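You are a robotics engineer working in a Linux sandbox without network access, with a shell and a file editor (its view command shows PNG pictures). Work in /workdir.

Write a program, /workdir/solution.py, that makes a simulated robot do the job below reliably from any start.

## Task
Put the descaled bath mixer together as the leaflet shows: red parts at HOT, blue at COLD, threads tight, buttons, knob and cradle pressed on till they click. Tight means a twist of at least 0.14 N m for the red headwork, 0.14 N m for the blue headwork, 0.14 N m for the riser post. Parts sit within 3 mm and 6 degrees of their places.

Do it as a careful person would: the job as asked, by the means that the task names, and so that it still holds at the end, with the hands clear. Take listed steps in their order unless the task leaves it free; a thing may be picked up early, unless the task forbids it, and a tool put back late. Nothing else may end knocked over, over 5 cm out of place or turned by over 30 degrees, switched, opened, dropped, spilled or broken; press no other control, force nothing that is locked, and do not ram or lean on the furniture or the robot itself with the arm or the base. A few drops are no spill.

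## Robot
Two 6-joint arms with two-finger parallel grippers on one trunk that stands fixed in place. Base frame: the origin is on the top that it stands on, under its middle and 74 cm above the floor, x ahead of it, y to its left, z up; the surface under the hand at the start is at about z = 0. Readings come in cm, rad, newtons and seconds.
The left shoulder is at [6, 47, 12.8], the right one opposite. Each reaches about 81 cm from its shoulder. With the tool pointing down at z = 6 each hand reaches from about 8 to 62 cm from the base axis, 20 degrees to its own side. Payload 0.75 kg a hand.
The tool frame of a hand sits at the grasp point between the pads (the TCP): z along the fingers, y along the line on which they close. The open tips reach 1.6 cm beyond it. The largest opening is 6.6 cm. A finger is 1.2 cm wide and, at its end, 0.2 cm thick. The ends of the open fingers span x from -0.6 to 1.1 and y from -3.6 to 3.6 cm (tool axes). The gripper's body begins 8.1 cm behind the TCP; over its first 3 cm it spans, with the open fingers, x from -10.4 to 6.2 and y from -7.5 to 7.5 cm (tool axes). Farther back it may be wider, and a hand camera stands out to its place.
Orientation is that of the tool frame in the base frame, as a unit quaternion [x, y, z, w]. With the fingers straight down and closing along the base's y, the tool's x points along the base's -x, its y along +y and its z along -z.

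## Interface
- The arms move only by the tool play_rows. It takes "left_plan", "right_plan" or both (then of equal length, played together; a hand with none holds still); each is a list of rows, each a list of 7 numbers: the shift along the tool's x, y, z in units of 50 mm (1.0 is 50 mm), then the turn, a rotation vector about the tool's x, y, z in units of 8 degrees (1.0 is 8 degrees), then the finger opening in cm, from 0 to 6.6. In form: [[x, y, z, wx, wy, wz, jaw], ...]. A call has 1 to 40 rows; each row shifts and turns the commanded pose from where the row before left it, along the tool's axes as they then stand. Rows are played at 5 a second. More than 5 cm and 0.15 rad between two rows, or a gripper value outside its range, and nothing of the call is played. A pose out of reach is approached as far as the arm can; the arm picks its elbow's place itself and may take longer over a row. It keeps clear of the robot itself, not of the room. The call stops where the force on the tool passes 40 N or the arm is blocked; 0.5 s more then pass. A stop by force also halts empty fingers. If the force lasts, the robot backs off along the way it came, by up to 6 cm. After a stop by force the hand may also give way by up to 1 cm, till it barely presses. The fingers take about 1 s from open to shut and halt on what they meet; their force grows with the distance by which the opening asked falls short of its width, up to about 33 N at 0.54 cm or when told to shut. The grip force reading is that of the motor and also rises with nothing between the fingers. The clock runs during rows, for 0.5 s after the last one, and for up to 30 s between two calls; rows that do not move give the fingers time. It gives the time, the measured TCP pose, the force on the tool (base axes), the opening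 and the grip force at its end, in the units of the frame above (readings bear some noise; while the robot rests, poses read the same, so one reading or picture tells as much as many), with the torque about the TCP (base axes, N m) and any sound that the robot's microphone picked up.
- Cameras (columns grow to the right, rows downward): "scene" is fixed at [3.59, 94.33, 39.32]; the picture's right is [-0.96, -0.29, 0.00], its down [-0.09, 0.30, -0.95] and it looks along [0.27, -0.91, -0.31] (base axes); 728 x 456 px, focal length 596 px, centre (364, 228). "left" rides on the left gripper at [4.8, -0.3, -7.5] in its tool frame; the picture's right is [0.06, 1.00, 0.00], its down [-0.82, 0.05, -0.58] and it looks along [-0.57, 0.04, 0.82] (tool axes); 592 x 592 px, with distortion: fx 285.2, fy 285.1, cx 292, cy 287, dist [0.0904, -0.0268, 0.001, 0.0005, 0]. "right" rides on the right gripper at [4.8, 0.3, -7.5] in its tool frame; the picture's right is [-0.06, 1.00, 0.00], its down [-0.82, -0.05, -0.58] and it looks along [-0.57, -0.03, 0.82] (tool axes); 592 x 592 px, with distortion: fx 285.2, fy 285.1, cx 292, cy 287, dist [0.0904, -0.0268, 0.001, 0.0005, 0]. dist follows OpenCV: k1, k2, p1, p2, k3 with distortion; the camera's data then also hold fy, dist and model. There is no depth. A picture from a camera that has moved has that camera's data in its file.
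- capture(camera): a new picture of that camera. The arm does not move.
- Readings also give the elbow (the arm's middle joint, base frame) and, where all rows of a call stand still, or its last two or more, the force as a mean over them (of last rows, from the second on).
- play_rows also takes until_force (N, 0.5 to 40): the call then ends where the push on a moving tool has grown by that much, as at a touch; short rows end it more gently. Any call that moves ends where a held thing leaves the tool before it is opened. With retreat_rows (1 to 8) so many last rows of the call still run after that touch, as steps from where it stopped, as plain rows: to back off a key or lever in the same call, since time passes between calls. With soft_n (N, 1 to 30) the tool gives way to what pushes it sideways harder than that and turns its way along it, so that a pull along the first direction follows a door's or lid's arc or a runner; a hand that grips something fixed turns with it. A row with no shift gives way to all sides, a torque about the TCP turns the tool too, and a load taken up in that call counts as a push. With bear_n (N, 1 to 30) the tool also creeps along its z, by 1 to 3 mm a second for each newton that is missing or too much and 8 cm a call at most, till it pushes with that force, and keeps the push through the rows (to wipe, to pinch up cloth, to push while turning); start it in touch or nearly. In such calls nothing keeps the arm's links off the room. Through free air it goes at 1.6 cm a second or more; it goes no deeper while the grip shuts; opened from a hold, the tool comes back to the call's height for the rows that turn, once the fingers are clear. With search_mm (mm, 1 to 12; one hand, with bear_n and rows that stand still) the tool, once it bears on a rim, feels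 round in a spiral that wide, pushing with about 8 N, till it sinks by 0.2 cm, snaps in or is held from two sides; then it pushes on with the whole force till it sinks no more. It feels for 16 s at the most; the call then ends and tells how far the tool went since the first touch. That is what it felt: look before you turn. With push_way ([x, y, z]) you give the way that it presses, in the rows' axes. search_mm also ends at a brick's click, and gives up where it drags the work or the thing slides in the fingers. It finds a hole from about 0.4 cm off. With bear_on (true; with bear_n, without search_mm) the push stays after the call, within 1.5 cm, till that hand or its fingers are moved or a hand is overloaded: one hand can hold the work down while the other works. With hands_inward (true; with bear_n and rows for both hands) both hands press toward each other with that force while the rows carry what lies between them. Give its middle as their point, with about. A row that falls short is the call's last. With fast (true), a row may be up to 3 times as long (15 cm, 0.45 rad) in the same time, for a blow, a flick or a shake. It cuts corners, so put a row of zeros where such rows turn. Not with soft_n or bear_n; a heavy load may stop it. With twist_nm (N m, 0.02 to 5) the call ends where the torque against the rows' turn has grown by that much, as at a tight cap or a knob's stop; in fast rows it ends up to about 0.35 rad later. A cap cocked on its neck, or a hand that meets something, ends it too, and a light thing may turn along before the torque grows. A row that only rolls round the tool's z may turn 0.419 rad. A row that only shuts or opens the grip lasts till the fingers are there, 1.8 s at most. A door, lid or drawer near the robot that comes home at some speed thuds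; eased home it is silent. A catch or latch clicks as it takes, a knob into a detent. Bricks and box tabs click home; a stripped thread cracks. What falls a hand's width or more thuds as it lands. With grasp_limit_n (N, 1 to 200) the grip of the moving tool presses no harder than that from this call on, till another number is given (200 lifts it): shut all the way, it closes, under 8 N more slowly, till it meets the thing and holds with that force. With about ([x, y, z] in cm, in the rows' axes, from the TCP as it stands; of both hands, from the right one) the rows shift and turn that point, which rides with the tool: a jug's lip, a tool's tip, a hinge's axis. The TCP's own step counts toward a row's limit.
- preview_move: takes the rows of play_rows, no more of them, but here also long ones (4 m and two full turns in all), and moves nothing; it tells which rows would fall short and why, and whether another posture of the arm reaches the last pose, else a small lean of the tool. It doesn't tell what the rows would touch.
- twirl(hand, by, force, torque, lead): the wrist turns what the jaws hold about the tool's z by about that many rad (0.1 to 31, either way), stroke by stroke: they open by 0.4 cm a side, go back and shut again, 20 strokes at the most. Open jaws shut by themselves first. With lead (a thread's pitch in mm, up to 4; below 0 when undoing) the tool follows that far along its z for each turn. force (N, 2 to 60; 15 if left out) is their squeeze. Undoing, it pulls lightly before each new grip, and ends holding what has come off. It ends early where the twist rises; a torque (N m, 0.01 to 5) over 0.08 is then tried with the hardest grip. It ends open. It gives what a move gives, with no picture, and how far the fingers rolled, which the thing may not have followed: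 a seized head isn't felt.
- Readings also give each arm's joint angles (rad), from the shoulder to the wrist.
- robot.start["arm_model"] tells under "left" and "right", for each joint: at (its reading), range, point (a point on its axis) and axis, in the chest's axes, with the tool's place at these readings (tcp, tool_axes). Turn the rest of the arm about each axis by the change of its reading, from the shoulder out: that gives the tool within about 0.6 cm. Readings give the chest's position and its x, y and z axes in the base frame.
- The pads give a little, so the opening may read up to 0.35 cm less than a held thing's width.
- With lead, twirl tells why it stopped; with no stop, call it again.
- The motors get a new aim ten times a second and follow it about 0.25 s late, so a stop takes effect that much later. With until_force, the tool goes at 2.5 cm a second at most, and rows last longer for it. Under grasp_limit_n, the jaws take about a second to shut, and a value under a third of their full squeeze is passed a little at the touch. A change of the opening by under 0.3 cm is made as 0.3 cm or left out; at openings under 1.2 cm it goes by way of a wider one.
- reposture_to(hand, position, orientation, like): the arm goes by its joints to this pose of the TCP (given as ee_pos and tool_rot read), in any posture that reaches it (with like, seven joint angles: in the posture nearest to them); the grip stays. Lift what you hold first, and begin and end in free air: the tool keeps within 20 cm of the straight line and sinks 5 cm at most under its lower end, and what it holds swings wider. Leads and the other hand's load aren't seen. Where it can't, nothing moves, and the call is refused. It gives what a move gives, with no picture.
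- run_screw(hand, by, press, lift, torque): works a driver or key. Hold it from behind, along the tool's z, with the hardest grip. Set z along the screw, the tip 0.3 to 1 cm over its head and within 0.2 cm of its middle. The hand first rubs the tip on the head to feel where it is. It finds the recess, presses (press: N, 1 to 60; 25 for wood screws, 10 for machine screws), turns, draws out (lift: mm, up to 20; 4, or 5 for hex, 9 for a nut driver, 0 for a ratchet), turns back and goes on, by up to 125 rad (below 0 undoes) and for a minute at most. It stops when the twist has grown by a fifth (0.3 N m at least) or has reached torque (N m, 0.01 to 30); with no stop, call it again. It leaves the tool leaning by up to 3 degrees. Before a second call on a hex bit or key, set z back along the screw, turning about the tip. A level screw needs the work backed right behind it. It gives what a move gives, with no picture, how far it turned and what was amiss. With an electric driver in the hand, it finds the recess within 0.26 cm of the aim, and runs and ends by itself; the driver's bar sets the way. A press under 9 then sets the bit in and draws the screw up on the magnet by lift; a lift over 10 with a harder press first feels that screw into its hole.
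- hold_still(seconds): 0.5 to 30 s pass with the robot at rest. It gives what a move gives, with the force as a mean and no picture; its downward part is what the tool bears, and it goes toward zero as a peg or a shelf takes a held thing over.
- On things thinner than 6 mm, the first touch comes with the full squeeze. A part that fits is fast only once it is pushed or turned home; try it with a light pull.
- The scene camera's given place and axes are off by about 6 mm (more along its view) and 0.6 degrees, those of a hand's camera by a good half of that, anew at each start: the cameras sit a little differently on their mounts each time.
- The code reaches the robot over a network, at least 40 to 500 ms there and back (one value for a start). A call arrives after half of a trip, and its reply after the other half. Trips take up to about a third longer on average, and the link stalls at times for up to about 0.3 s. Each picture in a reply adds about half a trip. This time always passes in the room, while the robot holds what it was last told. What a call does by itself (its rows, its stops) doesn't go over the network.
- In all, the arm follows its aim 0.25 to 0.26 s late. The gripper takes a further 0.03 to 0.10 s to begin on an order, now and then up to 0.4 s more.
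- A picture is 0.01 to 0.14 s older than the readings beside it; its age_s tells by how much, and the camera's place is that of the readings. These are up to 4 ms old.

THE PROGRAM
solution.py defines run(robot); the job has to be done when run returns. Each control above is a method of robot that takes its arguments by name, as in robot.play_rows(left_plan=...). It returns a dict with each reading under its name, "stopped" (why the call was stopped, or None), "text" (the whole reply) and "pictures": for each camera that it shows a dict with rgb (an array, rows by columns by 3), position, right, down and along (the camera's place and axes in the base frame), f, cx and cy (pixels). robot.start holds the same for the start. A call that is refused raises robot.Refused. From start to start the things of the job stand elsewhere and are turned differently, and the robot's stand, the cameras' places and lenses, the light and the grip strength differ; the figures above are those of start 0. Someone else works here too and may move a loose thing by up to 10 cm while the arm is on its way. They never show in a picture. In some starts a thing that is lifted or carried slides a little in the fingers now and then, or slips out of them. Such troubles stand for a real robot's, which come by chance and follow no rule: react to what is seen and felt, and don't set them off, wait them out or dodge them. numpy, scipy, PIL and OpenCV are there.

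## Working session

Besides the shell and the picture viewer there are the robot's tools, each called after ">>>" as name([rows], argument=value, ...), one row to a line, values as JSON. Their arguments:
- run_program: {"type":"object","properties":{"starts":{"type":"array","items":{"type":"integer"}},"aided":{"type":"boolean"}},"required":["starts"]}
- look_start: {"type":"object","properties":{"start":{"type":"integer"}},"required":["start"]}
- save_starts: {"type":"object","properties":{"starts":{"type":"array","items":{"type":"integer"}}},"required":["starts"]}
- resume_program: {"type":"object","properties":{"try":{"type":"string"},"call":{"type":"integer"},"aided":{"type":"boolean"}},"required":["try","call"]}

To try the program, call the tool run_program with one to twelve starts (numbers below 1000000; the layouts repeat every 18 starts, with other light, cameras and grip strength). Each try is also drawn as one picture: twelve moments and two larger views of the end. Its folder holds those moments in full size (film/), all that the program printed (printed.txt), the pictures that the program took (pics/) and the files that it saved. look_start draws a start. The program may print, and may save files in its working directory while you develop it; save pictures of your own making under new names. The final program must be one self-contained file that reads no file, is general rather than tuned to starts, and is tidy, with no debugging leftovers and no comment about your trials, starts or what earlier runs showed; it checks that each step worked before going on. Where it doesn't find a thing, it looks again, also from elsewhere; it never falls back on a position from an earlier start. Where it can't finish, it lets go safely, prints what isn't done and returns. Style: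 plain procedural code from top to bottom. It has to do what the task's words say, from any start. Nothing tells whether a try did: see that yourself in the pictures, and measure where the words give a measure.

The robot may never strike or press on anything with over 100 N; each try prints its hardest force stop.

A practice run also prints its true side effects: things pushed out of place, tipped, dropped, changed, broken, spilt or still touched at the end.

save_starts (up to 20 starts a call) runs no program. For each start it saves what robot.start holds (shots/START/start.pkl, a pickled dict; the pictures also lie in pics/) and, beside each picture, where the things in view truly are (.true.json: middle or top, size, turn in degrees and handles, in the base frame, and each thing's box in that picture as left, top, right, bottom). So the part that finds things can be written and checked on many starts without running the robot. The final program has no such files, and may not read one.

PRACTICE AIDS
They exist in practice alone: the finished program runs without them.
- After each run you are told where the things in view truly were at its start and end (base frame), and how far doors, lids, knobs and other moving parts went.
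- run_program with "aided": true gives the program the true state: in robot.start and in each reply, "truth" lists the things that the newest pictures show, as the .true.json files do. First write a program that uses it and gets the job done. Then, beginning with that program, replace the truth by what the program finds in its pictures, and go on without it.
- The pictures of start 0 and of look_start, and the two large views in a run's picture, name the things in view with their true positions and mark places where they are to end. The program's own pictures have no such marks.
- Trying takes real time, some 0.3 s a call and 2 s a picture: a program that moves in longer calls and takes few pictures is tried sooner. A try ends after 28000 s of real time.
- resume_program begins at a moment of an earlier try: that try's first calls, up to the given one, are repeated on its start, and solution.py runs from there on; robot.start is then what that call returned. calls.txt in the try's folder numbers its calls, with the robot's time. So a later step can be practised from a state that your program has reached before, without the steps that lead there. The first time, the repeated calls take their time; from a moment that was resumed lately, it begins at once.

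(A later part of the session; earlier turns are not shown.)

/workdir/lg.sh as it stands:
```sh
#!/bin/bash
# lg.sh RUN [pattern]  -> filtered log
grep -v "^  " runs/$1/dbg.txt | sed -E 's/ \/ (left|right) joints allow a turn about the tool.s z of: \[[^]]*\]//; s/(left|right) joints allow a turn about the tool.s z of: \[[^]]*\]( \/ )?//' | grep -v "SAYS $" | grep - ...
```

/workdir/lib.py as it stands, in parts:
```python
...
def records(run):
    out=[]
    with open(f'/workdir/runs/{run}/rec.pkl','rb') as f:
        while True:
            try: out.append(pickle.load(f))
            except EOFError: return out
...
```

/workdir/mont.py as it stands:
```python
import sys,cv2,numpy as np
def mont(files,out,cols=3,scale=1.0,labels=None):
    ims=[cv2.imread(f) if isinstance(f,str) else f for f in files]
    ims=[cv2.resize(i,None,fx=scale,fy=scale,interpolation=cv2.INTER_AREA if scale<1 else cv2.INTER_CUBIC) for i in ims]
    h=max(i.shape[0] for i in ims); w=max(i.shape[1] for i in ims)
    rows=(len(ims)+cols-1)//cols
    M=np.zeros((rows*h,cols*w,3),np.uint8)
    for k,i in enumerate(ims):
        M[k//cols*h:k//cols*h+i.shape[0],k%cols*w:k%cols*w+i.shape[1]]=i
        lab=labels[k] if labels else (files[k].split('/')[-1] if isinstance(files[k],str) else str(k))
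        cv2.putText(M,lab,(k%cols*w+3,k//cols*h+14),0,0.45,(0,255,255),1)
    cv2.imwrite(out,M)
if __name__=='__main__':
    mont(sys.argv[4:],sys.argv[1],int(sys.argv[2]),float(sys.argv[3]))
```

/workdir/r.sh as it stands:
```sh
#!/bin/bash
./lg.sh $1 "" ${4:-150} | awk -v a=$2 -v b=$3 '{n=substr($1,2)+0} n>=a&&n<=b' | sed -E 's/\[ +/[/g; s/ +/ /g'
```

```bash
cd /workdir && cat src/p5_fit.py
```

```text
# ---------------------------------------------------------------- fitting shapes to pictures

FINGER_EDGES = (((0.83, 0.15, 1.6), (1.57, 1.66, -2.0), 14), ((-0.16, 0, 1.6), (-2.31, 0.58, -4.5), 20),
                ((0.83, 0, 1.6), (-0.16, 0, 1.6), 6))
FINGER_HULLS = (((0.83, 0, 1.6), (-0.16, 0, 1.6), (0.83, 0.15, 1.6), (2.1, 0.57, -4.4), (2.1, 2.66, -4.4),
                 (-3.2, 0.8, -7), (-3.2, 2.7, -7)),
                ((2.1, 0.57, -4.4), (2.1, 2.7, -4.4), (3.1, 0.7, -5.3), (3.1, 2.7, -5.3), (2.8, 0.7, -7.5), (2.8, 2.9, -7.5),
                 (-3.2, 0.8, -7), (-3.2, 2.9, -7), (-3.2, 0.3, -8.1), (-3.2, 2.9, -8.1)))


def on_finger(points, side, opening):
    return (np.array(points, float) + vec(0, opening / 2, 0)) * vec(1, side, 1)


def clear_pixels(view):
    """Where the picture shows the room, not the hand's own fingers."""
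    if "clear" not in view:
        hidden = np.uint8(~ARM[view["hand"]]["inside"])
        for hull in FINGER_HULLS:
            for side in (-1, 1):
                pixels = project(view, local(camera_mount(view["hand"]), on_finger(hull, side, view["jaw"])))[0]
                cv2.fillConvexPoly(hidden, cv2.convexHull(np.int32(pixels.round())), 1)
        view["clear"] = cv2.dilate(hidden, np.ones((5, 5), np.uint8)) == 0
    return view["clear"]


def pick(image, pixels):
    """The image's values at these pixels; zero outside it."""
    x, y = np.moveaxis(np.int32(pixels + 0.5), -1, 0)
    inside = (x >= 0) & (y >= 0) & (x < image.shape[1]) & (y < image.shape[0])
    values = image[y * inside, x * inside]
    values[~inside] = 0
    return values


def draw(view, shape, pose):
    """For each pixel, one more than the number of the quad seen there; and which quads face the camera."""
    seen = chain(inverse(view["camera"]), pose)
    pixels, depth = project(view, carry(seen, shape["quads"]))
    sightlines = shape["centres"] - inverse(seen)[0]
    front = (sightlines * shape["normals"]).sum(1) < 0
    order = np.flatnonzero(front & (shape["stuff"] != WOOD) & (shape["stuff"] != MAT) & (depth.min(1) > 1))
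    order = order[np.argsort(-depth[order].mean(1))]
    image = np.zeros(view["rgb"].shape[:2], np.uint16)
    for number, corners in zip(order.tolist(), np.int32(pixels[order] * 16)):
        cv2.fillConvexPoly(image, corners, number + 1, shift=4)
    return image, front, np.r_[1e3, depth.mean(1)]


def behind(view, things):
    """The view, with the depth from which on these things hide others."""
    depth = np.full(view["rgb"].shape[:2], 1e3, np.float32)
    for thing in things:
        image, _, depths = draw(view, thing["shape"], thing["pose"])
        depth = np.minimum(depth, np.float32(depths)[image])
    return dict(view, depth=depth)


def outline_points(view, shape, pose):
    """The shape's visible edges: their numbers, middles in the picture, normals there and lengths."""
    image, front, depths = draw(view, shape, pose)
    one, two = front[shape["sides"]].T
    edges = np.flatnonzero((one != two) | (shape["crisp"] & one))
    ends, depth = project(view, local(view["camera"], carry(pose, shape["ends"][edges])))
    middle, way = ends.mean(1), ends[:, 1] - ends[:, 0]
    across = unit(way[:, ::-1] * vec(1, -1))
    cover = np.max([depths[pick(image, middle + k * across)] for k in (-1, 0, 1)], 0)
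    if "depth" in view:
        cover = np.minimum(cover, pick(view["depth"], middle))
    good = (depth.min(1) > 2) & (depth.mean(1) < cover + 0.3) & (norm(way) > 0.7)
    for k in (-2, 2):
        good &= pick(clear_pixels(view), middle + k * across)
    return edges[good], middle[good], across[good], norm(way)[good]


def edge_peaks(rgb, middles, across, reach):
    """Searches across each edge; gives the offsets of the steps in colour there, and how clear they are."""
    offsets = np.arange(-reach - 1, reach + 1.1, 0.5)
    beside = across[:, ::-1] * vec(1, -1)
    lines = [middles[:, None] + offsets[:, None] * across[:, None] + k * beside[:, None] for k in (-1.5, 0, 1.5)]
    lines = [cv2.remap(rgb, np.float32(line), None, cv2.INTER_CUBIC).astype(np.float32) for line in lines]
    mean = cv2.blur(sum(lines) / 3, (3, 1))
    step = norm(mean[:, 2:] - mean[:, :-2]) - norm(lines[2] - lines[0])[:, 1:-1] / 6
    step /= 5 + 0.06 * mean[:, 1:-1].mean(2)
    left, mid, right = step[:, :-2], step[:, 1:-1], step[:, 2:]
    clear = np.where((mid > left) & (mid >= right) & (mid > 0), mid ** 2 / (1 + mid ** 2), 0)
    where = offsets[2:-2] + 0.25 * (right - left) / np.maximum(2 * mid - left - right, 1e-6)
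    best = np.argsort(-clear, 1)[:, :3 + int(reach / 2)]
    return np.take_along_axis(where, best, 1), np.take_along_axis(clear, best, 1)


def pixel_slopes(view, points, across):
    """How fast points move across their edges in the picture as they move in the base frame."""
    C, R = view["camera"]
    p = local(view["camera"], points)
    slopes = np.c_[across, -(across * p[:, :2]).sum(1) / p[:, 2]] / p[:, 2:]
    return ARM[view["hand"]]["f"] * slopes @ R.T


def weigh_peaks(where, clear, expected, width):
    """For each edge: how far its peaks lie from where it is expected, and how much to trust that."""
    miss = where - expected[:, None]
    share = clear * np.exp(-0.5 * (miss / width[:, None]) ** 2)
    total = share.sum(1)
    return (share * miss).sum(1) / (total + 1e-9), total / (total + 0.25)


def fit(shape, pose, views, spread, reaches=(0.3, 0.12), prior=None, shake=0.04):
    """Moves a shape onto the edges in the pictures.

    spread is how far (shift, turn) it may well lie from the prior pose, reaches how far each pass searches,
    shake how far each picture may be off by itself, besides a doubt about the distance that it tells.
    Gives the pose and the share of its edges that were found.
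    """
    prior = pose if prior is None else prior
    firmness = np.diag(np.array(spread, float) ** -2) if np.ndim(spread) == 1 else np.linalg.inv(spread)
    for reach in reaches:
        found = []
        for view in views:
            edges, middles, across, lengths = outline_points(view, shape, pose)
            if len(edges) < 8:
                continue
            points = carry(pose, shape["ends"][edges].mean(1))
            slopes = pixel_slopes(view, points, across)
            scale = norm(slopes)
            peaks = edge_peaks(view["rgb"], middles, across, int(np.clip(1.6 * reach * np.median(scale), 3, 30)))
            ray = 0.6 * (points.mean(0) - view["camera"][0]) / norm(middles.std(0))
            found.append((np.c_[slopes, np.cross(points - pose[0], slopes)], scale, np.minimum(lengths, 8) / 8, *peaks,
                          np.linalg.inv(shake ** 2 * EYE + np.outer(ray, ray))))
        if not found:
            return pose, 0.0
        step, own = np.zeros(6), np.zeros((len(found), 3))
        for shrink in np.geomspace(0.7, 0.25, 7):
            H, g, hit, keep = firmness.copy(), firmness @ (gap(prior, pose) - step), 0, []
            for (J, scale, size, where, clear, steadiness), shift in zip(found, own):
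                width = np.maximum(shrink * reach * scale, 0.7)
                miss, trust = weigh_peaks(where, clear, J @ step + J[:, :3] @ shift, width)
                weighted = J.T * size * trust / (0.5 * width.mean()) ** 2
                Hv, gv = weighted @ J, weighted @ (miss + J[:, :3] @ shift)
                give = np.linalg.inv(Hv[:3, :3] + steadiness)
                H += Hv - Hv[:, :3] @ give @ Hv[:3]
                g += gv - Hv[:, :3] @ give @ gv[:3]
                hit += size @ trust
                keep.append((give, Hv[:3], gv[:3]))
            change = np.linalg.solve(H, g)
            step += change
            own = [give @ (gv - Hv @ change) for give, Hv, gv in keep]
        pose = nudged(pose, step)
    return pose, hit / sum(item[2].sum() for item in found)


def sight_fingers(hand, views):
    """Finds where the camera sits on its hand from the outline of the open fingers."""
    arm = ARM[hand]
    rgb = np.maximum(np.median([view["rgb"] for view in views], 0), 60).astype(np.uint8)
    ends = np.vstack([np.stack([line[1:-2], line[2:-1]], 1) for line in (np.linspace(a, b, n + 3) for a, b, n in FINGER_EDGES)])
    ends = np.vstack([on_finger(ends, side, views[0]["jaw"]) for side in (-1, 1)])
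    value, firmness = arm["cal"][18:], np.diag(CAL_SPREAD[18:] ** -2)
    for reach in (20, 10, 5, 3):
        view = {"hand": hand, "camera": nudged(arm["mount"], value)}
        pixels = project(view, local(view["camera"], ends))[0]
        across = unit((pixels[:, 1] - pixels[:, 0])[:, ::-1] * vec(1, -1))
        where, clear = edge_peaks(rgb, pixels.mean(1), across, reach)
        clear *= (clear > 0.6) & pick(arm["inside"], pixels.mean(1))[:, None]
        slopes = -pixel_slopes(view, ends.mean(1), across)
        J, step = np.c_[slopes, np.cross(ends.mean(1) - view["camera"][0], slopes)], np.zeros(6)
        for width in np.geomspace(0.6 * reach, 0.25 * reach, 4):
            miss, trust = weigh_peaks(where, clear, J @ step, np.full(len(J), width))
            H = J.T * trust @ J / (0.7 * width) ** 2
            step += np.linalg.solve(H + firmness, J.T @ (trust * miss) / (0.7 * width) ** 2 - firmness @ (value + step))
        value = value + step
    if trust.mean() > 0.35:
        arm["mount_seen"] = value, H + firmness
    dbg("fingers", hand, value[:3], np.degrees(value[3:]), trust.mean())  #DEV
```

```bash
cd /workdir && ./r.sh 013_start22 178 189; ./r.sh 013_start22 299 304; python3 - <<'EOF'
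from lib import *
for rec in records('013_start22'):
    n,name,k,d=rec[:4]
    if 185<=n<=197:
        print(n,name,list(k)[:1],d.get('right_ee_pos'),d.get('right_ft_force'),d.get('right_torque'),d.get('right_opening'),d.get('right_joint angles'))
EOF
python3 mont.py v/a.png 4 1 runs/013_start22/s0185_mixer.jpg runs/013_start22/s0185_part.jpg runs/013_start22/s0303_mixer.jpg runs/013_start22/s0303_part.jpg
```

```text
[178 365s] bring -0.30 [0.83 -1.39 3.71] [-2.6 1.2 2.6]
[182 369s] TRUE seated blue headwork [9.05 0.08 8.3 ] tilt 0 yaw -97 mixer [33.4, 2.5, 4.6] -76
[182 369s] mixer [-0.55 -1.41 -0.71 -1.04 0.65 0.05] 0.526
[182 369s] part blue headwork [-0.06 -0.77 -0.16 -0.05 -0.18 8.17] [0.66 1. 1. ]
[182 369s] seat? [0.07 -0.03 -0.02] [0.19 -6.35]
[182 369s] SCREW right 0.956 5.24
[185 385s] TRUE seated blue headwork [9.05 0.08 8.3 ] tilt 0 yaw -97 mixer [33.4, 2.5, 4.6] -76
[185 385s] mixer [0.06 -0.07 -0.09 0.37 -0.41 -0.14] 0.62
[185 385s] part blue headwork [-0.09 0.2 0.69 0.14 1.24 -0.43] [0.69 1. 1. ]
[189 390s] stroke [1.81 0.1 2.79] 2.83 -0.191 [4.8 6.2 1.2]
[303 562s] TRUE seated blue headwork [8.96 0.05 7.7 ] tilt 0 yaw -95 mixer [33.4, 2.1, 4.6] -77
[303 562s] mixer [-0.42 -3.28 -0.35 -0.04 0.05 -0.92] 0.597
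[303 562s] part blue headwork [0.36 -0.12 0.24 -0.71 -1.35 0.1 ] [0.65 1. 1. ]
[303 562s] DONE 5 None
[303 562s] PLAN shroud 0.0687 shroud direct left (0, 0, 0) [27.43 28.41 2.35]
185 capture ['camera'] None None None None None
186 play_rows ['right_plan'] [37.98, -5.78, 12.07] [0.0, 0.5, 1.2] [-0.09, 0.03, 0.01] 4.09 [0.908, 0.602, 0.0, 1.04, 0.01, 1.482, -2.354]
187 play_rows ['right_plan'] [37.87, -6.07, 10.99] [-4.7, -5.4, -1.3] [0.13, -0.03, 0.0] 4.09 [0.909, 0.623, 0.0, 1.04, 0.002, 1.494, -2.354]
188 play_rows ['right_plan'] [38.03, -5.7, 11.4] [4.9, 7.2, 1.1] [-0.1, -0.01, -0.01] 4.09 [0.908, 0.614, 0.0, 1.04, 0.005, 1.477, -2.361]
189 play_rows ['right_plan'] [38.15, -5.91, 11.4] [4.8, 6.2, 1.2] [-0.11, 0.1, -0.19] 2.83 [0.904, 0.611, 0.0, 1.045, 0.007, 1.475, -2.356]
190 play_rows ['right_plan'] [38.16, -5.92, 11.4] [8.6, 10.3, 3.4] [-0.12, -0.01, -0.17] 2.83 [0.904, 0.607, 0.0, 1.051, 0.007, 1.468, -2.351]
191 play_rows ['right_plan'] [37.76, -5.81, 11.37] [3.8, 7.4, -3.0] [-0.05, -0.08, 0.05] 2.52 [0.909, 0.604, 0.0, 1.061, 0.01, 1.466, 2.866]
192 play_rows ['right_plan'] [37.76, -5.81, 11.37] [-0.1, 0.1, -0.4] [-0.05, -0.02, 0.01] 4.13 [0.909, 0.602, 0.0, 1.061, 0.01, 1.466, 2.866]
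193 play_rows ['right_plan'] [37.91, -6.13, 11.21] [0.1, 1.0, -1.9] [0.06, -0.09, 0.01] 4.13 [0.904, 0.604, 0.0, 1.066, 0.007, 1.47, -2.34]
194 play_rows ['right_plan'] [37.89, -6.17, 10.83] [-4.8, -5.2, -2.0] [0.1, -0.04, 0.0] 4.13 [0.904, 0.625, 0.0, 1.042, 0.009, 1.496, -2.358]
195 play_rows ['right_plan'] [38.03, -6.29, 10.83] [1.0, -0.3, 1.1] [-0.06, 0.08, -0.01] 2.52 [0.904, 0.625, 0.0, 1.042, 0.0, 1.496, -2.36]
196 play_rows ['right_plan'] [38.03, -6.29, 10.83] [-0.6, -1.5, 3.9] [0.01, 0.01, 0.01] 2.52 [0.904, 0.625, 0.0, 1.042, 0.0, 1.496, -2.36]
197 play_rows ['right_plan'] [37.86, -6.74, 10.77] [0.2, 1.5, 5.9] [-0.04, -0.18, -0.03] 2.55 [0.902, 0.618, 0.0, 1.054, -0.003, 1.506, -1.421]
```

View /workdir/v/a.png

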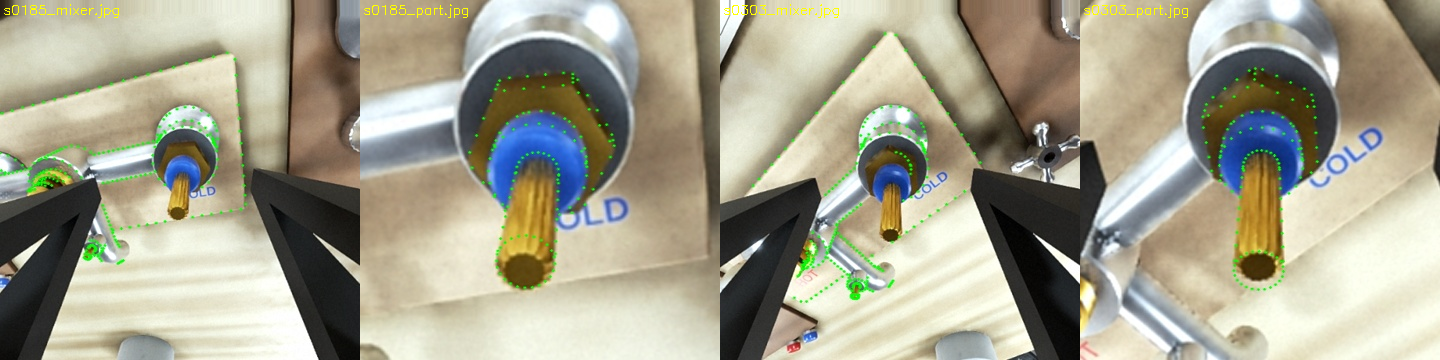

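```bash
cd /workdir && ./r.sh 013_start16 38 122 120 | grep -v "held\|mixer \[-\?[0-9.]* .*\] 0\.[0-9]*$" | sed -E 's/ mixer \[.*//' | head -75; ./r.sh 013_start16 180 190 130| sed -E 's/ mixer \[.*//'; ./r.sh 013_start16 641 651 130| sed -E 's/ mixer \[.*//'
```

```text
[38 66s] fingers left [-0.26 0.02 0.06] [-0.33 0.09 -0.09] 0.793
[38 66s] fingers right [0.29 -0.15 -0.18] [0.34 -0.1 0.12] 0.797
[38 66s] support [200 52 227 175 126 64 120 260 190 68 58 124 113 86 69 77 124 191]
[38 66s] level -0.00422 0.00245 0.105 [0.03 0.05 -0.02 -0.03 -0.03 0. ]
[38 66s] missing []
[38 66s] PLAN piston 0.74 piston direct left (1, 0, -10) [38.58 39.66 1.6 ]
[41 104s] part piston [-0.55 0.05 -0.07 0.23 0.23 1.26] [0.68 1. 1. ]
[41 104s] TRUE take piston [-36.8 -21.26 0. ] tilt 0 yaw -51
[43 107s] at part [-0.42 -0.77 -1.04] [0.4 0.5 0.2]
[44 108s] opening 1.52
[48 117s] bring 2.80 [-0.56 0.03 4.26] [4.9 -9.3 1.8]
[50 118s] bring 2.23 [-0.6 0.43 -1.26] [0.6 -2.4 2.3]
[51 120s] bring 1.43 [-0.28 0.2 2.63] [5.3 -9.9 0.5]
[52 121s] bring 0.94 [0.1 -0.63 2.88] [5.2 -8.1 2.4]
[53 122s] bring 0.45 [-0.46 0.34 1.69] [5.4 -8.7 0.5]
[57 126s] TRUE seated piston [-0.03 0.06 7.2 ] tilt 0 yaw -79
[57 126s] part piston [-0.38 0.92 3.23 0.45 0.74 0.08] [0.69 1. 1. ]
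[57 126s] seat? [-0.05 -0.08 0.32] [0.87 0.2 ]
[57 126s] PLAN piston 0.636 piston direct right (1, 0, -10) [33.58 -2.47 9.02]
[60 142s] part piston [1.77 3.66 0.15 7.31 -3.65 1.76] [0.66 1. 1. ]
[60 142s] TRUE take piston [-0.03 0.06 7.2 ] tilt 0 yaw -79
[63 146s] at part [0.1 -0.86 -2.27] [1.3 0.6 -1.3]
[64 147s] opening 1.52
[68 153s] bring 2.80 [1.29 0.44 1.83] [2.5 5.9 0. ]
[70 154s] bring 2.23 [-1.02 -1.23 -0.69] [0.4 0.5 0.6]
[71 155s] bring 2.23 [-0.43 -0. -3.07] [-2.6 -4.5 -1.5]
[72 156s] bring 1.43 [0.56 1.42 5.54] [2.6 4.3 1.9]
[73 158s] bring 0.95 [1.65 3.43 10.55] [-1.3 -1.9 11.8]
[74 158s] TRUE blocked at 2.01 piston [-0.33 -0.04 9. ] tilt 4 yaw -84
[75 159s] bring 2.41 [0.35 0.35 0.01] [-3.5 -6. -1.7]
[77 160s] bring 2.36 [0.29 0.74 3.94] [3.3 4.5 -0.5]
[78 161s] bring 2.36 [-0.48 0.24 -2. ] [1. 0.9 0.3]
[79 162s] bring 1.56 [-0.61 0.93 2.46] [-3. -2.8 6.9]
[80 162s] TRUE blocked at 1.80 piston [-0.05 -0.08 8.8 ] tilt 1 yaw -84
[81 163s] bring 2.20 [0.27 1.8 1.41] [-0.2 -1.9 -3. ]
[83 164s] bring 2.15 [0.1 1.16 1.21] [2.4 5. 1.4]
[84 166s] bring 2.15 [-0.97 -0.55 -0.79] [2.6 5.2 -0.3]
[85 167s] bring 1.35 [0.07 1.58 4.23] [-3.6 -1.4 9.1]
[86 167s] TRUE blocked at 1.78 piston [-0.03 0.06 8.8 ] tilt 1 yaw -85
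[87 168s] bring 2.18 [-0.67 -1.74 -5.92] [-2.4 -3.4 -1.9]
[89 169s] bring 2.13 [1.11 0.76 2.18] [3.5 5.5 0.2]
[90 170s] bring 2.13 [0.69 -0.18 -1.43] [0.5 0.9 1. ]
[91 171s] bring 1.33 [-0.36 0.46 1.42] [2.1 3.3 2.5]
[92 173s] bring 0.47 [-0.75 0.56 1.84] [1.9 2.6 2.1]
[96 177s] TRUE seated piston [0.11 0.04 7.2 ] tilt 0 yaw -81
[96 177s] part piston [-1.49 -1.77 3.73 0.53 -0.1 0.74] [0.74 0.97 1. ]
[96 177s] seat? [0.23 -0.01 0.37] [0.54 1. ]
[96 177s] PLAN piston 0.665 piston direct right (1, 0, -10) [33.47 -2.54 9.07]
[98 184s] part piston [-0.52 4.74 0.42 9.11 2.21 1.4 ] [0.68 1. 1. ]
[98 184s] TRUE take piston [0.11 0.04 7.2 ] tilt 0 yaw -81
[101 188s] at part [-0.62 -0.01 -0.98] [-0.4 -0.7 -2.6]
[102 189s] opening 1.48
[106 194s] bring 2.80 [2.11 -0.5 1.89] [3.3 5.8 -0.2]
[108 195s] bring 2.23 [1. 0.57 -1.93] [0.7 0.7 1.8]
[109 196s] bring 2.23 [0.63 0.99 0.85] [4.7 4.9 1.2]
[110 198s] bring 1.43 [0.14 2.6 5.68] [0.6 1.2 9. ]
[111 198s] TRUE blocked at 2.00 piston [-0.28 -0.26 9. ] tilt 0 yaw -80
[112 199s] bring 2.40 [-1.4 -2.28 -2.31] [-3.4 -5. -2.3]
[114 200s] bring 2.35 [1.31 1.86 1.55] [3.2 3.9 0. ]
[115 201s] bring 2.35 [-0.43 1.19 2.79] [4.3 4.8 -0.9]
[116 203s] bring 1.55 [-0.2 -1.09 -2.23] [1.6 0.6 1.3]
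[117 204s] bring 0.95 [0.16 -1.23 -2.75] [1.2 0.6 1.9]
[118 205s] bring 0.35 [-0.45 -1.52 -1.62] [-0.1 0.5 2.9]
[122 209s] TRUE seated piston [0.11 0.04 7.2 ] tilt 0 yaw -79
[122 209s] part piston [-0.4 -1.71 1.67 -0.48 0.52 -0.44] [0.75 1. 1. ]
[122 209s] seat? [0.16 0.07 0.17] [0.71 -0.52]
[122 209s] DONE 1 None
[122 209s] PLAN jumper 1.09 jumper direct left (1, 0, 10) [21.15 30. 2.3 ]
[180 324s] TRUE seated red headwork [-9.03 0.04 8.3 ] tilt 0 yaw -116
[180 324s]
[180 324s] part red headwork [0.16 -3.13 0.29 0.88 -0.56 3.16] [0.61 1. 1. ]
[180 324s] seat? [0.24 0.2 0.03] [1.05 1.89]
[180 324s] PLAN red headwork 0.371 red headwork direct left (1, 0, -10) [39.01 4.86 11.68]
[182 334s] part red headwork [-0.23 -1.14 -0.21 -1.19 0.38 15.77] [0.66 1. 1. ]
[182 334s] TRUE take red headwork [-9.03 0.04 8.3 ] tilt 0 yaw -116
[185 339s] at part [-1.53 0.4 -4.83] [-4.6 5.5 -2.1]
[185 339s] SETBACK something is in the fingers' way
[186 340s] seat? [0.35 0.24 0.01] [0.23 2.75]
[186 340s] PLAN red headwork 0.377 red headwork direct left (1, 0, -10) [39. 4.78 11.66]
[188 346s] part red headwork [-0.21 -0.32 -0.2 0.46 0.38 0. ] [0.64 1. 1. ]
[188 346s] TRUE take red headwork [-9.03 0.04 8.3 ] tilt 0 yaw -116
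[641 1121s] TRUE seated cradle [0.07 -0.02 17.8 ] tilt 0 yaw -17
[641 1121s]
[641 1121s] part cradle [1.01 -2.46 0.85 -8.3 -7.22 -2.59] [0.44 1. 1. ]
[641 1121s] DONE 14 None
[641 1121s] PLAN handset 0.835 handset direct right (0, 0, 70) [47.71 -26.4 3.24]
[643 1130s] part handset [-1.95 0.04 0.82 -0.29 -2.19 -0.75] [0.72 1. 1. ]
[643 1130s] TRUE take handset [13.4 26.29 4.46] tilt 7 yaw 47
[646 1134s] at part [-2.63 -0.39 -3.19] [-3.8 -1.3 -0.3]
[646 1134s] SETBACK something is in the fingers' way
[648 1137s] PLAN handset 2.26 handset direct right (0, 0, 70) [47.6 -26.4 3.25]
[650 1139s] part handset [-0.2 -1.57 0.18 0.38 1.6 -0.1 ] [0.72 1. 1. ]
[650 1139s] TRUE take handset [13.4 26.29 4.46] tilt 7 yaw 47
```

```bash
cd /workdir && sed -n 1,150p src/p6_find.py; for s in 19 24 44 28; do ./lg.sh 013_start$s "TRUE seated (cradle|handset)" 100 | sed -E 's/ mixer \[.*//'; done; ./r.sh 013_start28 476 525 110 | grep -E "PLAN|seat|SETB|push|bring -0|HEARD" | sed -E 's/ mixer \[.*//'
```

```text
# ---------------------------------------------------------------- finding things
# Colours are taken relative to the table's, as log red/green, log blue/green and log brightness.
# For each stuff: their means, their spreads and their correlations.

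COLOURS = (((0.16, -0.57, -0.52), (0.134, 0.358, 0.45), (-0.85, -0.92, 0.78)),
           ((-0.05, 0.17, -0.19), (0.045, 0.056, 0.33), (-0.79, -0.45, 0.21)),
           ((1.01, 0.06, -0.63), (0.397, 0.102, 0.39), (-0.29, -0.82, 0.59)),
           ((-0.55, 0.76, -0.58), (0.252, 0.189, 0.35), (-0.81, 0.20, -0.58)),
           ((-0.08, 0.18, 0.26), (0.037, 0.049, 0.17), (-0.86, -0.73, 0.73)),
           ((0.01, -0.01, -0.05), (0.039, 0.048, 0.19), (-0.83, -0.71, 0.67)),
           ((0.24, -0.10, -0.75), (0.045, 0.055, 0.26), (-0.85, -0.53, 0.47)),
           ((-0.02, 0.16, -2.22), (0.123, 0.150, 0.81), (-0.67, -0.08, -0.10)))
GROUND = BORE
CELL = 0.4
TABLE = vec(4, -58), vec(58, 58)

# For each kind of thing: its shape, how often it repeats round its axis (0: round), the tilts at which it rests.
KINDS = {
    "pegged mat": (pegged_mat_shape(), 1, (0,)),
    "blocked mat": (blocked_mat_shape(), 1, (0,)),
    "mixer": (mixer_shape(), 1, (0,)),
    "piston": (piston_shape(), 0, (0, 90)),
    "jumper": (jumper_shape(), 0, (0, 104)),
    "red headwork": (headwork_shape(RED), 6, (0, 90, 100)),
    "blue headwork": (headwork_shape(BLUE), 6, (0, 90, 100)),
    "shroud": (shroud_shape(), 0, (0, 96, 180)),
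    "handle": (handle_shape(), 4, (0, 180)),
    "knob": (knob_shape(), 0, (0, 90, 180)),
    "red button": (button_shape(RED), 0, (0, 90, 180)),
    "blue button": (button_shape(BLUE), 0, (0, 90, 180)),
    "riser": (riser_shape(), 0, (0, 96)),
    "cradle": (cradle_shape(), 2, (0, 75, 180)),
    "handset": (handset_shape(), 1, (0, 60, -60))}
SLABS = ("pegged mat", "blocked mat", "mixer")
THINGS = []


def new_thing(kind, pose):
    return {"kind": kind, "shape": KINDS[kind][0], "pose": pose}


def points_of(thing):
    return carry(thing["pose"], thing["shape"]["centres"])


def middle_of(thing):
    points = points_of(thing)
    return (points.min(0) + points.max(0)) / 2


def ground_height(points, margin=0.0):
    """The height of the table, mat or board under each point."""
    height = np.zeros(points.shape[:-1])
    for thing in THINGS:
        if thing["kind"] in SLABS:
            slab = thing["shape"]["quads"][thing["shape"]["slab"]].reshape(-1, 3)
            p = local(thing["pose"], points)[..., :2]
            inside = ((p > slab.min(0)[:2] - margin) & (p < slab.max(0)[:2] + margin)).all(-1)
            height = np.maximum(height, inside * slab[:, 2].max())
    return height


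def find_leaflet():
    """Stands a wall where most of the points seen high over the table lie in one leaning plane."""
    cloud = JOB["cloud"][(JOB["cloud"][:, 2] > 3) & (norm(JOB["cloud"]) < 90)]
    if len(cloud) < 20:
        return
    a, b, c = cloud[np.random.default_rng(0).integers(len(cloud), size=(3, 500))]
    normals = unit(np.cross(b - a, c - a))
    on = (abs(normals @ cloud.T - (normals * a).sum(1, keepdims=True)) < 0.4) & (abs(normals[:, 2:] - 0.45) < 0.4)
    sheet = cloud[on[on.sum(1).argmax()]]
    if len(sheet) < 20:
        return
    normal = np.linalg.svd(sheet - sheet.mean(0))[2][2]
    normal *= np.sign(normal[2])
    R = rot_z(np.arctan2(-normal[1], -normal[0]))
    lean = np.arcsin(normal[2])
    low, high = np.percentile(sheet @ R[:, 1], (2, 98)) + vec(-5, 5)
    wall = moved(block((0, low, 0), (0.5, high, 29), WHITE, 0.5), (np.zeros(3), rot_y(lean)))
    shape = joined(wall, block((0.5, low, 0), (18, high, 1), WHITE, 0.5))
    THINGS.append({"kind": "leaflet", "shape": shape, "pose": (-R[:, 0] * (sheet.mean(0) @ normal) / np.cos(lean), R)})


def tints(rgb):
    return np.log(rgb + np.float32(6)) @ np.float32([[1, 0, 1 / 3], [-1, -1, 1 / 3], [0, 1, 1 / 3]])


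def learn_table_colour(hand, views):
    grid = np.mgrid[16:42, -50:51, 0:1].reshape(3, -1).T
    seen = []
    for view in views:
        pixels = project(view, local(view["camera"], grid))[0]
        seen.append(tints(pick(view["rgb"], pixels[pick(clear_pixels(view), pixels)])))
    seen = np.vstack(seen)
    ARM[hand]["wood"] = np.median(seen[seen[:, 2] > np.median(seen[:, 2])], 0)


def chances(view):
    """For each pixel of the halved picture, how well it goes with each stuff and with the ground."""
    if "chances" not in view:
        colours = tints(cv2.pyrDown(view["rgb"])) - ARM[view["hand"]]["wood"]
        odds = []
        for mean, spread, (ab, ac, bc) in COLOURS:
            cov = np.array([[1, ab, ac], [ab, 1, bc], [ac, bc, 1]]) * np.outer(spread, spread)
            miss = (colours - np.float32(mean)) @ np.float32(np.linalg.cholesky(np.linalg.inv(cov)))
            odds.append((1 + (miss ** 2).sum(-1) / 5) ** -4 / np.sqrt(np.linalg.det(cov)))
        p = np.dstack(odds + [odds[WOOD] + odds[MAT]]) / sum(odds)[..., None]
        p[..., CHROME] += 0.7 * p[..., WHITE]
        p[..., WHITE] += 0.3 * p[..., CHROME]
        view["chances"] = np.uint8(255 * np.minimum(p, 1))
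    return view["chances"]


def gather_evidence(views, low, high):
    """For each cell of a box over the table, the chances of each stuff, as a mean over the pictures.

    Pixels that show a known thing count little, and as ground.
    """
    axes = [np.arange(a, b, CELL, dtype=np.float32) for a, b in zip(low, high)]
    plane = np.dstack(np.meshgrid(*axes, [0], indexing="ij"))
    total = np.zeros((32,) + plane.shape[:2] + (GROUND + 1,), np.float32)
    count = np.full(total.shape[:3], 0.1, np.float32)
    for view in views:
        known = cv2.dilate(np.uint8(view["depth"] < 1e3), np.ones((5, 5), np.uint8))
        worth = clear_pixels(view) * np.float32(1 - 0.75 * known)
        image = np.where(known[::2, ::2, None], np.uint8(255 * (np.arange(GROUND + 1) == GROUND)), chances(view))
        for level in range(len(total)):
            seen = local(view["camera"], plane + UP * level * CELL)
            pixels = project(view, seen)[0]
            weight = np.float32(pick(worth, pixels) * np.minimum(1, (27 / norm(seen)) ** 4))
            total[level] += weight[..., None] * cv2.remap(image, np.float32(pixels / 2), None, cv2.INTER_LINEAR)
            count[level] += weight
    return np.uint8(total / count[..., None]), plane


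def telling(shape, R):
    """How much the colour of each quad tells; steep chrome mirrors the table."""
    level = shape["normals"] @ R[2] > 0.5
    return np.where(level, vec(1, 1, 1, 1, 1, 0, 1, 1, 0)[shape["stuff"]], vec(1, 0.2, 1, 1, 1, 0, 1, 0, 0)[shape["stuff"]])


def sample(weights, count):
    return np.searchsorted(np.cumsum(weights) / weights.sum(), (np.arange(count) + 0.5) / count)


def resting_origin(shape, R):
    """Where a shape's origin is when it rests in this turn with its middle over the frame's origin."""
    points = shape["centres"] @ R.T
[510 1133s] TRUE seated cradle [ 0.01  0.03 17.8 ] tilt 0 yaw -180
[513 1149s] TRUE seated cradle [-0.11 -0.05 17.9 ] tilt 3 yaw 178
[522 1164s] TRUE seated cradle [-0.01 -0.06 17.7 ] tilt 0 yaw -180
[541 1206s] TRUE seated handset [ 0.36 -0.02 20.86] tilt 1 yaw 0
[532 975s] TRUE seated cradle [ 0.02  0.08 17.8 ] tilt 0 yaw -1
[534 980s] TRUE seated cradle [ 0.02  0.08 17.8 ] tilt 0 yaw -1
[543 992s] TRUE seated cradle [-0.01 -0.02 17.7 ] tilt 0 yaw -1
[562 1027s] TRUE seated handset [ 0.22 -0.02 20.86] tilt 1 yaw 0
[601 1124s] TRUE seated cradle [-0.03 -0.02 17.8 ] tilt 0 yaw 0
[603 1128s] TRUE seated cradle [-0.03 -0.02 17.8 ] tilt 0 yaw 0
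[612 1141s] TRUE seated cradle [-0.03 -0.02 17.7 ] tilt 0 yaw 0
[631 1176s] TRUE seated handset [ 0.3  -0.02 20.86] tilt 7 yaw 0
[649 1210s] TRUE seated handset [ 0.3  -0.02 20.86] tilt 3 yaw 0
[647 1441s] TRUE seated cradle [-0.08  0.1  17.8 ] tilt 0 yaw 0
[649 1445s] TRUE seated cradle [-0.08  0.1  17.8 ] tilt 0 yaw 0
[658 1459s] TRUE seated cradle [ 0.02  0.08 17.7 ] tilt 0 yaw 1
[677 1499s] TRUE seated handset [ 0.44  0.03 20.86] tilt 2 yaw 0
[482 1088s] bring -0.30 [1.09 -0.11 9.08] [3.8 -7.5 4.2]
[489 1096s] bring -0.30 [-0.31 -0.08 4.85] [-3. 4.2 3.7]
[490 1098s] push 12 [-0.5 0.43 -1.58] [10.7 -16.1 12.4]
[491 1100s] push 18 [-2.44 3.18 -3.8 ] [10.7 -15.1 14.5]
[495 1104s] TRUE seated blue button [9.01 0.05 13.8 ] tilt 0 yaw -26
[495 1104s] seat? [-0.08 -0.08 0.01] [7.21 0.88]
[495 1104s] PLAN blue button 0.422 blue button direct right (0, 0, -10) [35.13 -4.68 14.29]
[510 1143s] bring -0.30 [0.95 0. 3.36] [1.3 1.6 12.9]
[511 1145s] push 12 [-0.1 -0.2 -0.05] [5.6 7.6 13.5]
[512 1147s] push 18 [-0.09 -0.29 -0.14] [8.6 14. 18.8]
[516 1152s] TRUE seated blue button [8.92 0.07 13.8 ] tilt 0 yaw 67
[516 1152s] seat? [0.03 0.08 0.06] [0.63 2.44]
[518 1159s] TRUE seated blue button [8.92 0.07 13.8 ] tilt 0 yaw 67
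[522 1166s] HEARD snap
[522 1166s] push 16 [-0.19 -0.7 -1.31] [0.1 2.6 11.6]
```

```bash
cd /workdir && sed -n 150,320p src/p6_find.py; ./r.sh 013_start44 613 650 120 | sed -E 's/ mixer \[[0-9]{2}.*//'; python3 - <<'EOF'
from lib import *
last=None
for n,name,k,d,_ in records('013_start28'):
    T=d.get('truth')
    if T and n>400:
        m=[t for t in T if t['name']=='bath mixer body']
        h=[(round(t['centre'][1]),t['yaw']) for t in T if t['name']=='cross handle' and t['centre'][2]>10]
        if h and h!=last: print(n,h,m and m[0]['yaw'],end='; '); last=h
EOF
```

```text
    points = shape["centres"] @ R.T
    return -np.r_[(points.min(0) + points.max(0))[:2] / 2, (shape["quads"] @ R[2]).min()]


def template(shape, R):
    """For a shape resting in this turn: its origin, and the cells (level, x, y, stuff) on it and round it."""
    points, normals, origin = shape["centres"] @ R.T, shape["normals"] @ R.T, resting_origin(shape, R)
    stuff, up = shape["stuff"], normals[:, 2]
    weights = shape["areas"] * telling(shape, R) * np.maximum(up + 0.3, 0) * shape["open"]
    body = sample(weights / np.sqrt(np.bincount(stuff, weights) + 0.1)[stuff], 120)
    outer = shape["open"] & (up > -0.5) & ((up < 0.5) | (stuff != MAT)) & (stuff != WOOD)
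    halo = sample(shape["areas"] * outer, 80)
    spots = np.vstack([points[body], points[halo] + 0.8 * normals[halo]]) + origin
    stuff = np.r_[stuff[body], np.full(len(halo), WOOD if MAT in stuff else GROUND)]
    return origin, np.c_[np.int32(np.round(np.maximum(spots[:, 2], 0) / CELL)), np.int32(np.round(spots[:, :2] / CELL)), stuff]


def resting_turns(kind):
    shape, repeats, tilts = KINDS[kind]
    turns = []
    for tilt in tilts:
        R = rot_x(np.radians(tilt))
        span = 2 * np.pi if tilt % 180 else 2 * np.pi / repeats if repeats else 0
        step = min(0.5, 1.5 / np.ptp(shape["centres"] @ R.T, axis=0)[:2].max())
        yaws = np.arange(-0.7, 0.7, step) if "mat" in kind else np.linspace(0, span, int(span / step) + 1, endpoint=False)
        turns += [rot_z(yaw) @ R for yaw in yaws]
    return np.array(turns)


def likely_poses(kind, volume, plane):
    """Yields, place after place, the poses at which the evidence looks most like this kind of thing."""
    shape = KINDS[kind][0]
    stuffs = [s for s in set(shape["stuff"]) if s not in (WOOD, BORE)]
    levels = 8 + int(shape["centres"][:, 2].max() / CELL)
    signs = cv2.blur(np.float32(volume[:levels, :, :, stuffs].sum(-1).max(0)), (3, 3))
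    floor = ground_height(plane)
    known = [thing for thing in THINGS if "mat" not in thing["kind"]]
    if known and kind not in SLABS:
        signs *= solid(known).query(plane + UP * (floor[..., None] + 1), distance_upper_bound=1)[0] > 0.6
    xs, ys = np.nonzero(signs > 50)
    levels = np.int32(floor[xs, ys] / CELL + 0.5)
    turns, steps = resting_turns(kind), np.array(volume.strides)
    templates = [template(shape, R) for R in turns]
    scores = np.zeros((len(turns), len(xs)))
    for k, (_, cells) in enumerate(templates):
        seen = volume.take((np.c_[levels, xs, ys] @ steps[:3])[:, None] + cells @ steps, mode="clip")
        groups = np.float32(cells[:, 3:] == np.unique(cells[:, 3]))
        scores[k] = np.exp(np.log(seen @ groups / groups.sum(0) / 255 + 0.02) @ groups.mean(0))
    ways = turns[:, :, [2, 0] if KINDS[kind][1] in (1, 2) else [2]]
    while len(xs) and scores.max() > 0:
        best, n = scores.max(), scores.max(0).argmax()
        near = np.hypot(xs - xs[n], ys - ys[n]) * CELL < 2
        here, poses = scores * near, []
        while len(poses) < 5 and here.max() > 0.7 * best:
            k, n = np.unravel_index(here.argmax(), here.shape)
            poses.append((plane[xs[n], ys[n]] + UP * levels[n] * CELL + templates[k][0], turns[k]))
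            dbg("likely", kind, poses[-1][0], turns[k][:, 2], here[k, n], level=3)  #DEV
            here[(ways * ways[k]).sum(1).min(1) > 0.95] = 0
            here[abs(turns[:, 2, 2] - turns[k, 2, 2]) < 0.01] *= 0.95
        scores[:, near] = 0
        yield poses


def tipped_poses(thing):
    """The poses in which a thing that is at the edge of a mat may lean off it."""
    middle, ring = middle_of(thing), np.c_[circle(24), np.zeros(24)]
    slope = ground_height(middle + 2.5 * ring) @ ring
    turns = [rot(tilt * np.cross(unit(slope), UP)) @ levelled(thing["pose"][1]) for tilt in (0.3, 0.5)]
    return [(np.r_[middle[:2], z] + resting_origin(thing["shape"], R), R) for R in turns for z in (0, 0.4)
            if norm(slope) > 1 and thing["kind"] not in SLABS]


def best_views(thing, views, count):
    """The pictures that show the most of a thing."""
    points = points_of(thing)[::9]
    worth = []
    for view in views:
        pixels, depth = project(view, local(view["camera"], points))
        worth.append(pick(clear_pixels(view), pixels).mean() ** 2 / norm(points.mean(0) - view["camera"][0]))
    return [views[k] for k in np.argsort(worth)[::-1][:count] if worth[k] > 0.1 * max(worth)]


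def colour_match(thing, views):
    """How far the pixels that a thing would cover have its colours."""
    shape = thing["shape"]
    stuff, worth = shape["stuff"], telling(shape, thing["pose"][1])
    quads, seen = [np.zeros(0, int)], [np.zeros(0)]
    for view in views:
        image, _, depths = draw(view, shape, thing["pose"])
        image = (image * clear_pixels(view) * (depths[image] < view.get("depth", 1e3) + 0.3))[::2, ::2]
        quads.append(image[image > 0] - 1)
        seen.append(chances(view)[image > 0, stuff[quads[-1]]] / 255)
    quads = np.concatenate(quads)
    counts = np.bincount(stuff[quads], worth[quads], BORE + 1)
    means = np.bincount(stuff[quads], worth[quads] * np.concatenate(seen), BORE + 1) / (counts + 1e-9)
    vague = np.isin(np.arange(BORE + 1), (CHROME, BLACK))
    doubt = np.maximum(1 - means / np.where(vague, 0.4, 0.55), 0) * counts / (counts + np.where(vague, 60, 15))
    return np.prod(1 - np.where(np.arange(BORE + 1) == BLACK, 0.3, 0.8) * doubt)


def settle(thing, views, spread, reaches, count=6):
    """Fits a thing to the pictures and judges how well it matches them."""
    views = best_views(thing, views, count)
    thing["pose"], edges = fit(thing["shape"], thing["pose"], views, spread, reaches)
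    colours = 1 if "mat" in thing["kind"] else colour_match(thing, views)
    thing["match"] = edges * colours
    thing["detail"] = edges, colours, len(views)  #DEV
    return thing


def likeliest(guesses):
    return max(guesses, key=lambda guess: guess["match"])


def solid(things):
    """A search tree of the things' points that stand above the ground."""
    return cKDTree(np.vstack([points_of(thing)[~thing["shape"]["slab"]] for thing in things]))


def overlap(a, b):
    if (a["kind"] in SLABS) != (b["kind"] in SLABS) and "mixer" not in (a["kind"], b["kind"]):
        return False
    small, large = sorted((a, b), key=lambda thing: thing["shape"]["areas"].sum())
    return np.median(cKDTree(points_of(large)).query(points_of(small)[::5])[0]) < (3 if "mat" in a["kind"] else 0.55)


def find(kinds, views, low, high, least=0.42):
    """Looks for one thing of each kind listed and adds those found to THINGS; gives the kinds not found."""
    wanted, guesses = list(kinds), []

    def accept(thing, match):
        taken = any(overlap(thing, other) for other in THINGS)
        dbg("guess", thing["kind"], middle_of(thing), thing["match"], np.array(thing["detail"]), taken, level=3)  #DEV
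        if thing["kind"] in wanted and thing["match"] > match and not taken:
            wanted.remove(thing["kind"])
            THINGS.append(settle(thing, views, [0.3] * 3 + [0.15] * 3, (0.2, 0.1), 10))

    for places, sure in ((2, 0.6), (5, 0.58), (20, 0.55)):
        if not wanted:
            break
        views = [behind(view, [thing for thing in THINGS if thing["kind"] in KINDS]) for view in views]
        volume, plane = gather_evidence(views, low, high)
        for kind in sorted(set(wanted), key=lambda kind: (-KINDS[kind][0]["areas"].sum(), kind)):
            tilt = 0.02 if kind in SLABS else 0.25
            manner = views, [0.6] * 3 + [tilt, tilt, 0.2], (0.7, 0.35, 0.15), 5
            for _, poses in zip(range(places + wanted.count(kind)), likely_poses(kind, volume, plane)):
                best = likeliest(settle(new_thing(kind, pose), *manner) for pose in poses)
                if best["match"] > 0.3:
                    raised = [shifted(pose, 0.5 * UP) for pose in poses if best["match"] < sure]
                    best = likeliest([best] + [settle(new_thing(kind, pose), *manner) for pose in tipped_poses(best) + raised])
                guesses.append(best)
                accept(best, sure)
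                if kind not in wanted:
                    break
    for thing in sorted(guesses, key=lambda thing: -thing["match"]):
        accept(thing, least)
    return wanted


def level_world(views):
    """Corrects the calibrated frame so that the mats and the board lie at height zero."""
    feet = np.vstack([carry(thing["pose"], vec((-7, 0, 0), (7, 0, 0))) for thing in THINGS if thing["kind"] in SLABS])
    firm = np.vstack([np.c_[feet[:, :2], np.ones(len(feet))], 5 * EYE[:2]])
    a, b, c = np.linalg.lstsq(firm, np.r_[feet[:, 2], 0, 0], rcond=None)[0]
    dbg("level", a, b, c, feet[:, 2] - firm[:-2] @ vec(a, b, c))  #DEV
    JOB["level"] = -c * UP, swing(unit(vec(-a, -b, 1)), UP)
    for thing in THINGS:
        thing["pose"] = chain(JOB["level"], thing["pose"])
    for view in views:
        view["camera"] = chain(JOB["level"], view["camera"])
    JOB["cloud"] = carry(JOB["level"], JOB["cloud"])
[615 1152s] part handset [-0.82 -0.54 0.32 0.1 -0.12 0.26] [0.72 1. 1. ]
[615 1152s] TRUE take handset [17.02 -28.93 4.46] tilt 6 yaw -84
[617 1156s] at part [-0.25 0.06 0.16] [-0.5 0. 2.4]
[618 1157s] opening 2.11
[621 1165s] held [-0.38 0.08 -1.78 1.35 1.24 0.58] [0.62 1. 1. ]
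[621 1165s] mixer [-0.31 1.01 0.26 0.12 0.41 -0.19] 0.611
[622 1167s] bring 3.30 [0.7 2.03 -2.44] [-3.8 -7.9 -6.3]
[623 1167s] held [0.59 -0.01 0.03 0.96 -1.44 0.01] [0.66 1. 1. ]
[623 1167s] mixer [-0.19 0.21 -0.02 -0.09 0.13 -0. ] 0.581
[624 1168s] bring 1.35 [1.09 -1.35 -3.62] [2.2 7.7 0.7]
[625 1170s] bring 1.35 [-0.52 0.96 3.07] [0.5 -0.2 -4.5]
[626 1171s] bring 0.55 [-0.21 -0.13 -3.22] [3.3 10.5 1.2]
[627 1172s] bring -0.30 [-0.65 -0.61 3.44] [1.8 2.8 -1.2]
[631 1176s] TRUE seated handset [0.3 -0.02 20.86] tilt 7 yaw 0
[631 1176s] mixer [0.01 -0.79 -0.02 -0. -0.15 -0.01] 0.6
[631 1176s] part handset [0.18 0.52 -0.99 -5.44 2.22 0.18] [0.7 1. 1. ]
[631 1176s] seat? [0. 0.05 -0.1 ] [5.9 0.09]
[631 1176s] PLAN handset 0.376 handset direct left (0, 0, -90) [26.78 7.58 19.78]
[634 1190s] part handset [-0.56 -0.06 -0.07 -1.24 0.14 -0.35] [0.68 1. 1. ]
[634 1190s] TRUE take handset [0.3 -0.02 20.86] tilt 7 yaw 0
[636 1193s] at part [0.6 1. -0.26] [3.3 -7. 2.4]
[637 1195s] opening 2.13
[640 1199s] held [-0.57 0.15 -0.35 0.45 -0.24 -0.97] [0.61 1. 1. ]
[640 1199s] mixer [0.67 0.28 -0.12 0.19 -0.32 -0.01] 0.607
[641 1201s] bring 3.30 [-0.14 -0.8 -0.73] [3.2 -7.8 1.8]
[642 1201s] held [-0.07 -0. -0.02 0.09 -0.01 0.04] [0.63 1. 1. ]
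[642 1201s] mixer [0.29 -0.44 -0.05 -0.09 -0.12 0.06] 0.612
[643 1202s] bring 1.35 [0.39 -0.16 0.96] [4.5 -7.9 0.9]
[644 1204s] bring 0.55 [0.16 0.41 0.58] [2.1 -6.4 -0.1]
[645 1205s] bring -0.30 [0.2 0.15 3.19] [3.8 -6.2 2.4]
[649 1210s] TRUE seated handset [0.3 -0.02 20.86] tilt 3 yaw 0
[649 1210s] mixer [-0.67 0.39 -0.24 -0.14 0.27 0.07] 0.608
[649 1210s] part handset [0.22 -0.02 -0.41 -2.85 1.25 0.02] [0.68 1. 1. ]
[649 1210s] seat? [0.02 0. -0.04] [3.13 -0.11]
[649 1210s] DONE 15 None
[650 1215s] END wall 3126 cpu 116
401 [(13, 17.0)] -75.0; 409 [(-4, -75.0), (13, 17.0)] -75.0; 411 [(-5, -74.0), (13, 17.0)] -75.0; 413 [(-5, -75.0), (13, 17.0)] -75.0; 420 [(-5, -74.0), (13, 17.0)] -75.0; 503 [(-5, -81.0), (13, 17.0)] -75.0; 
```

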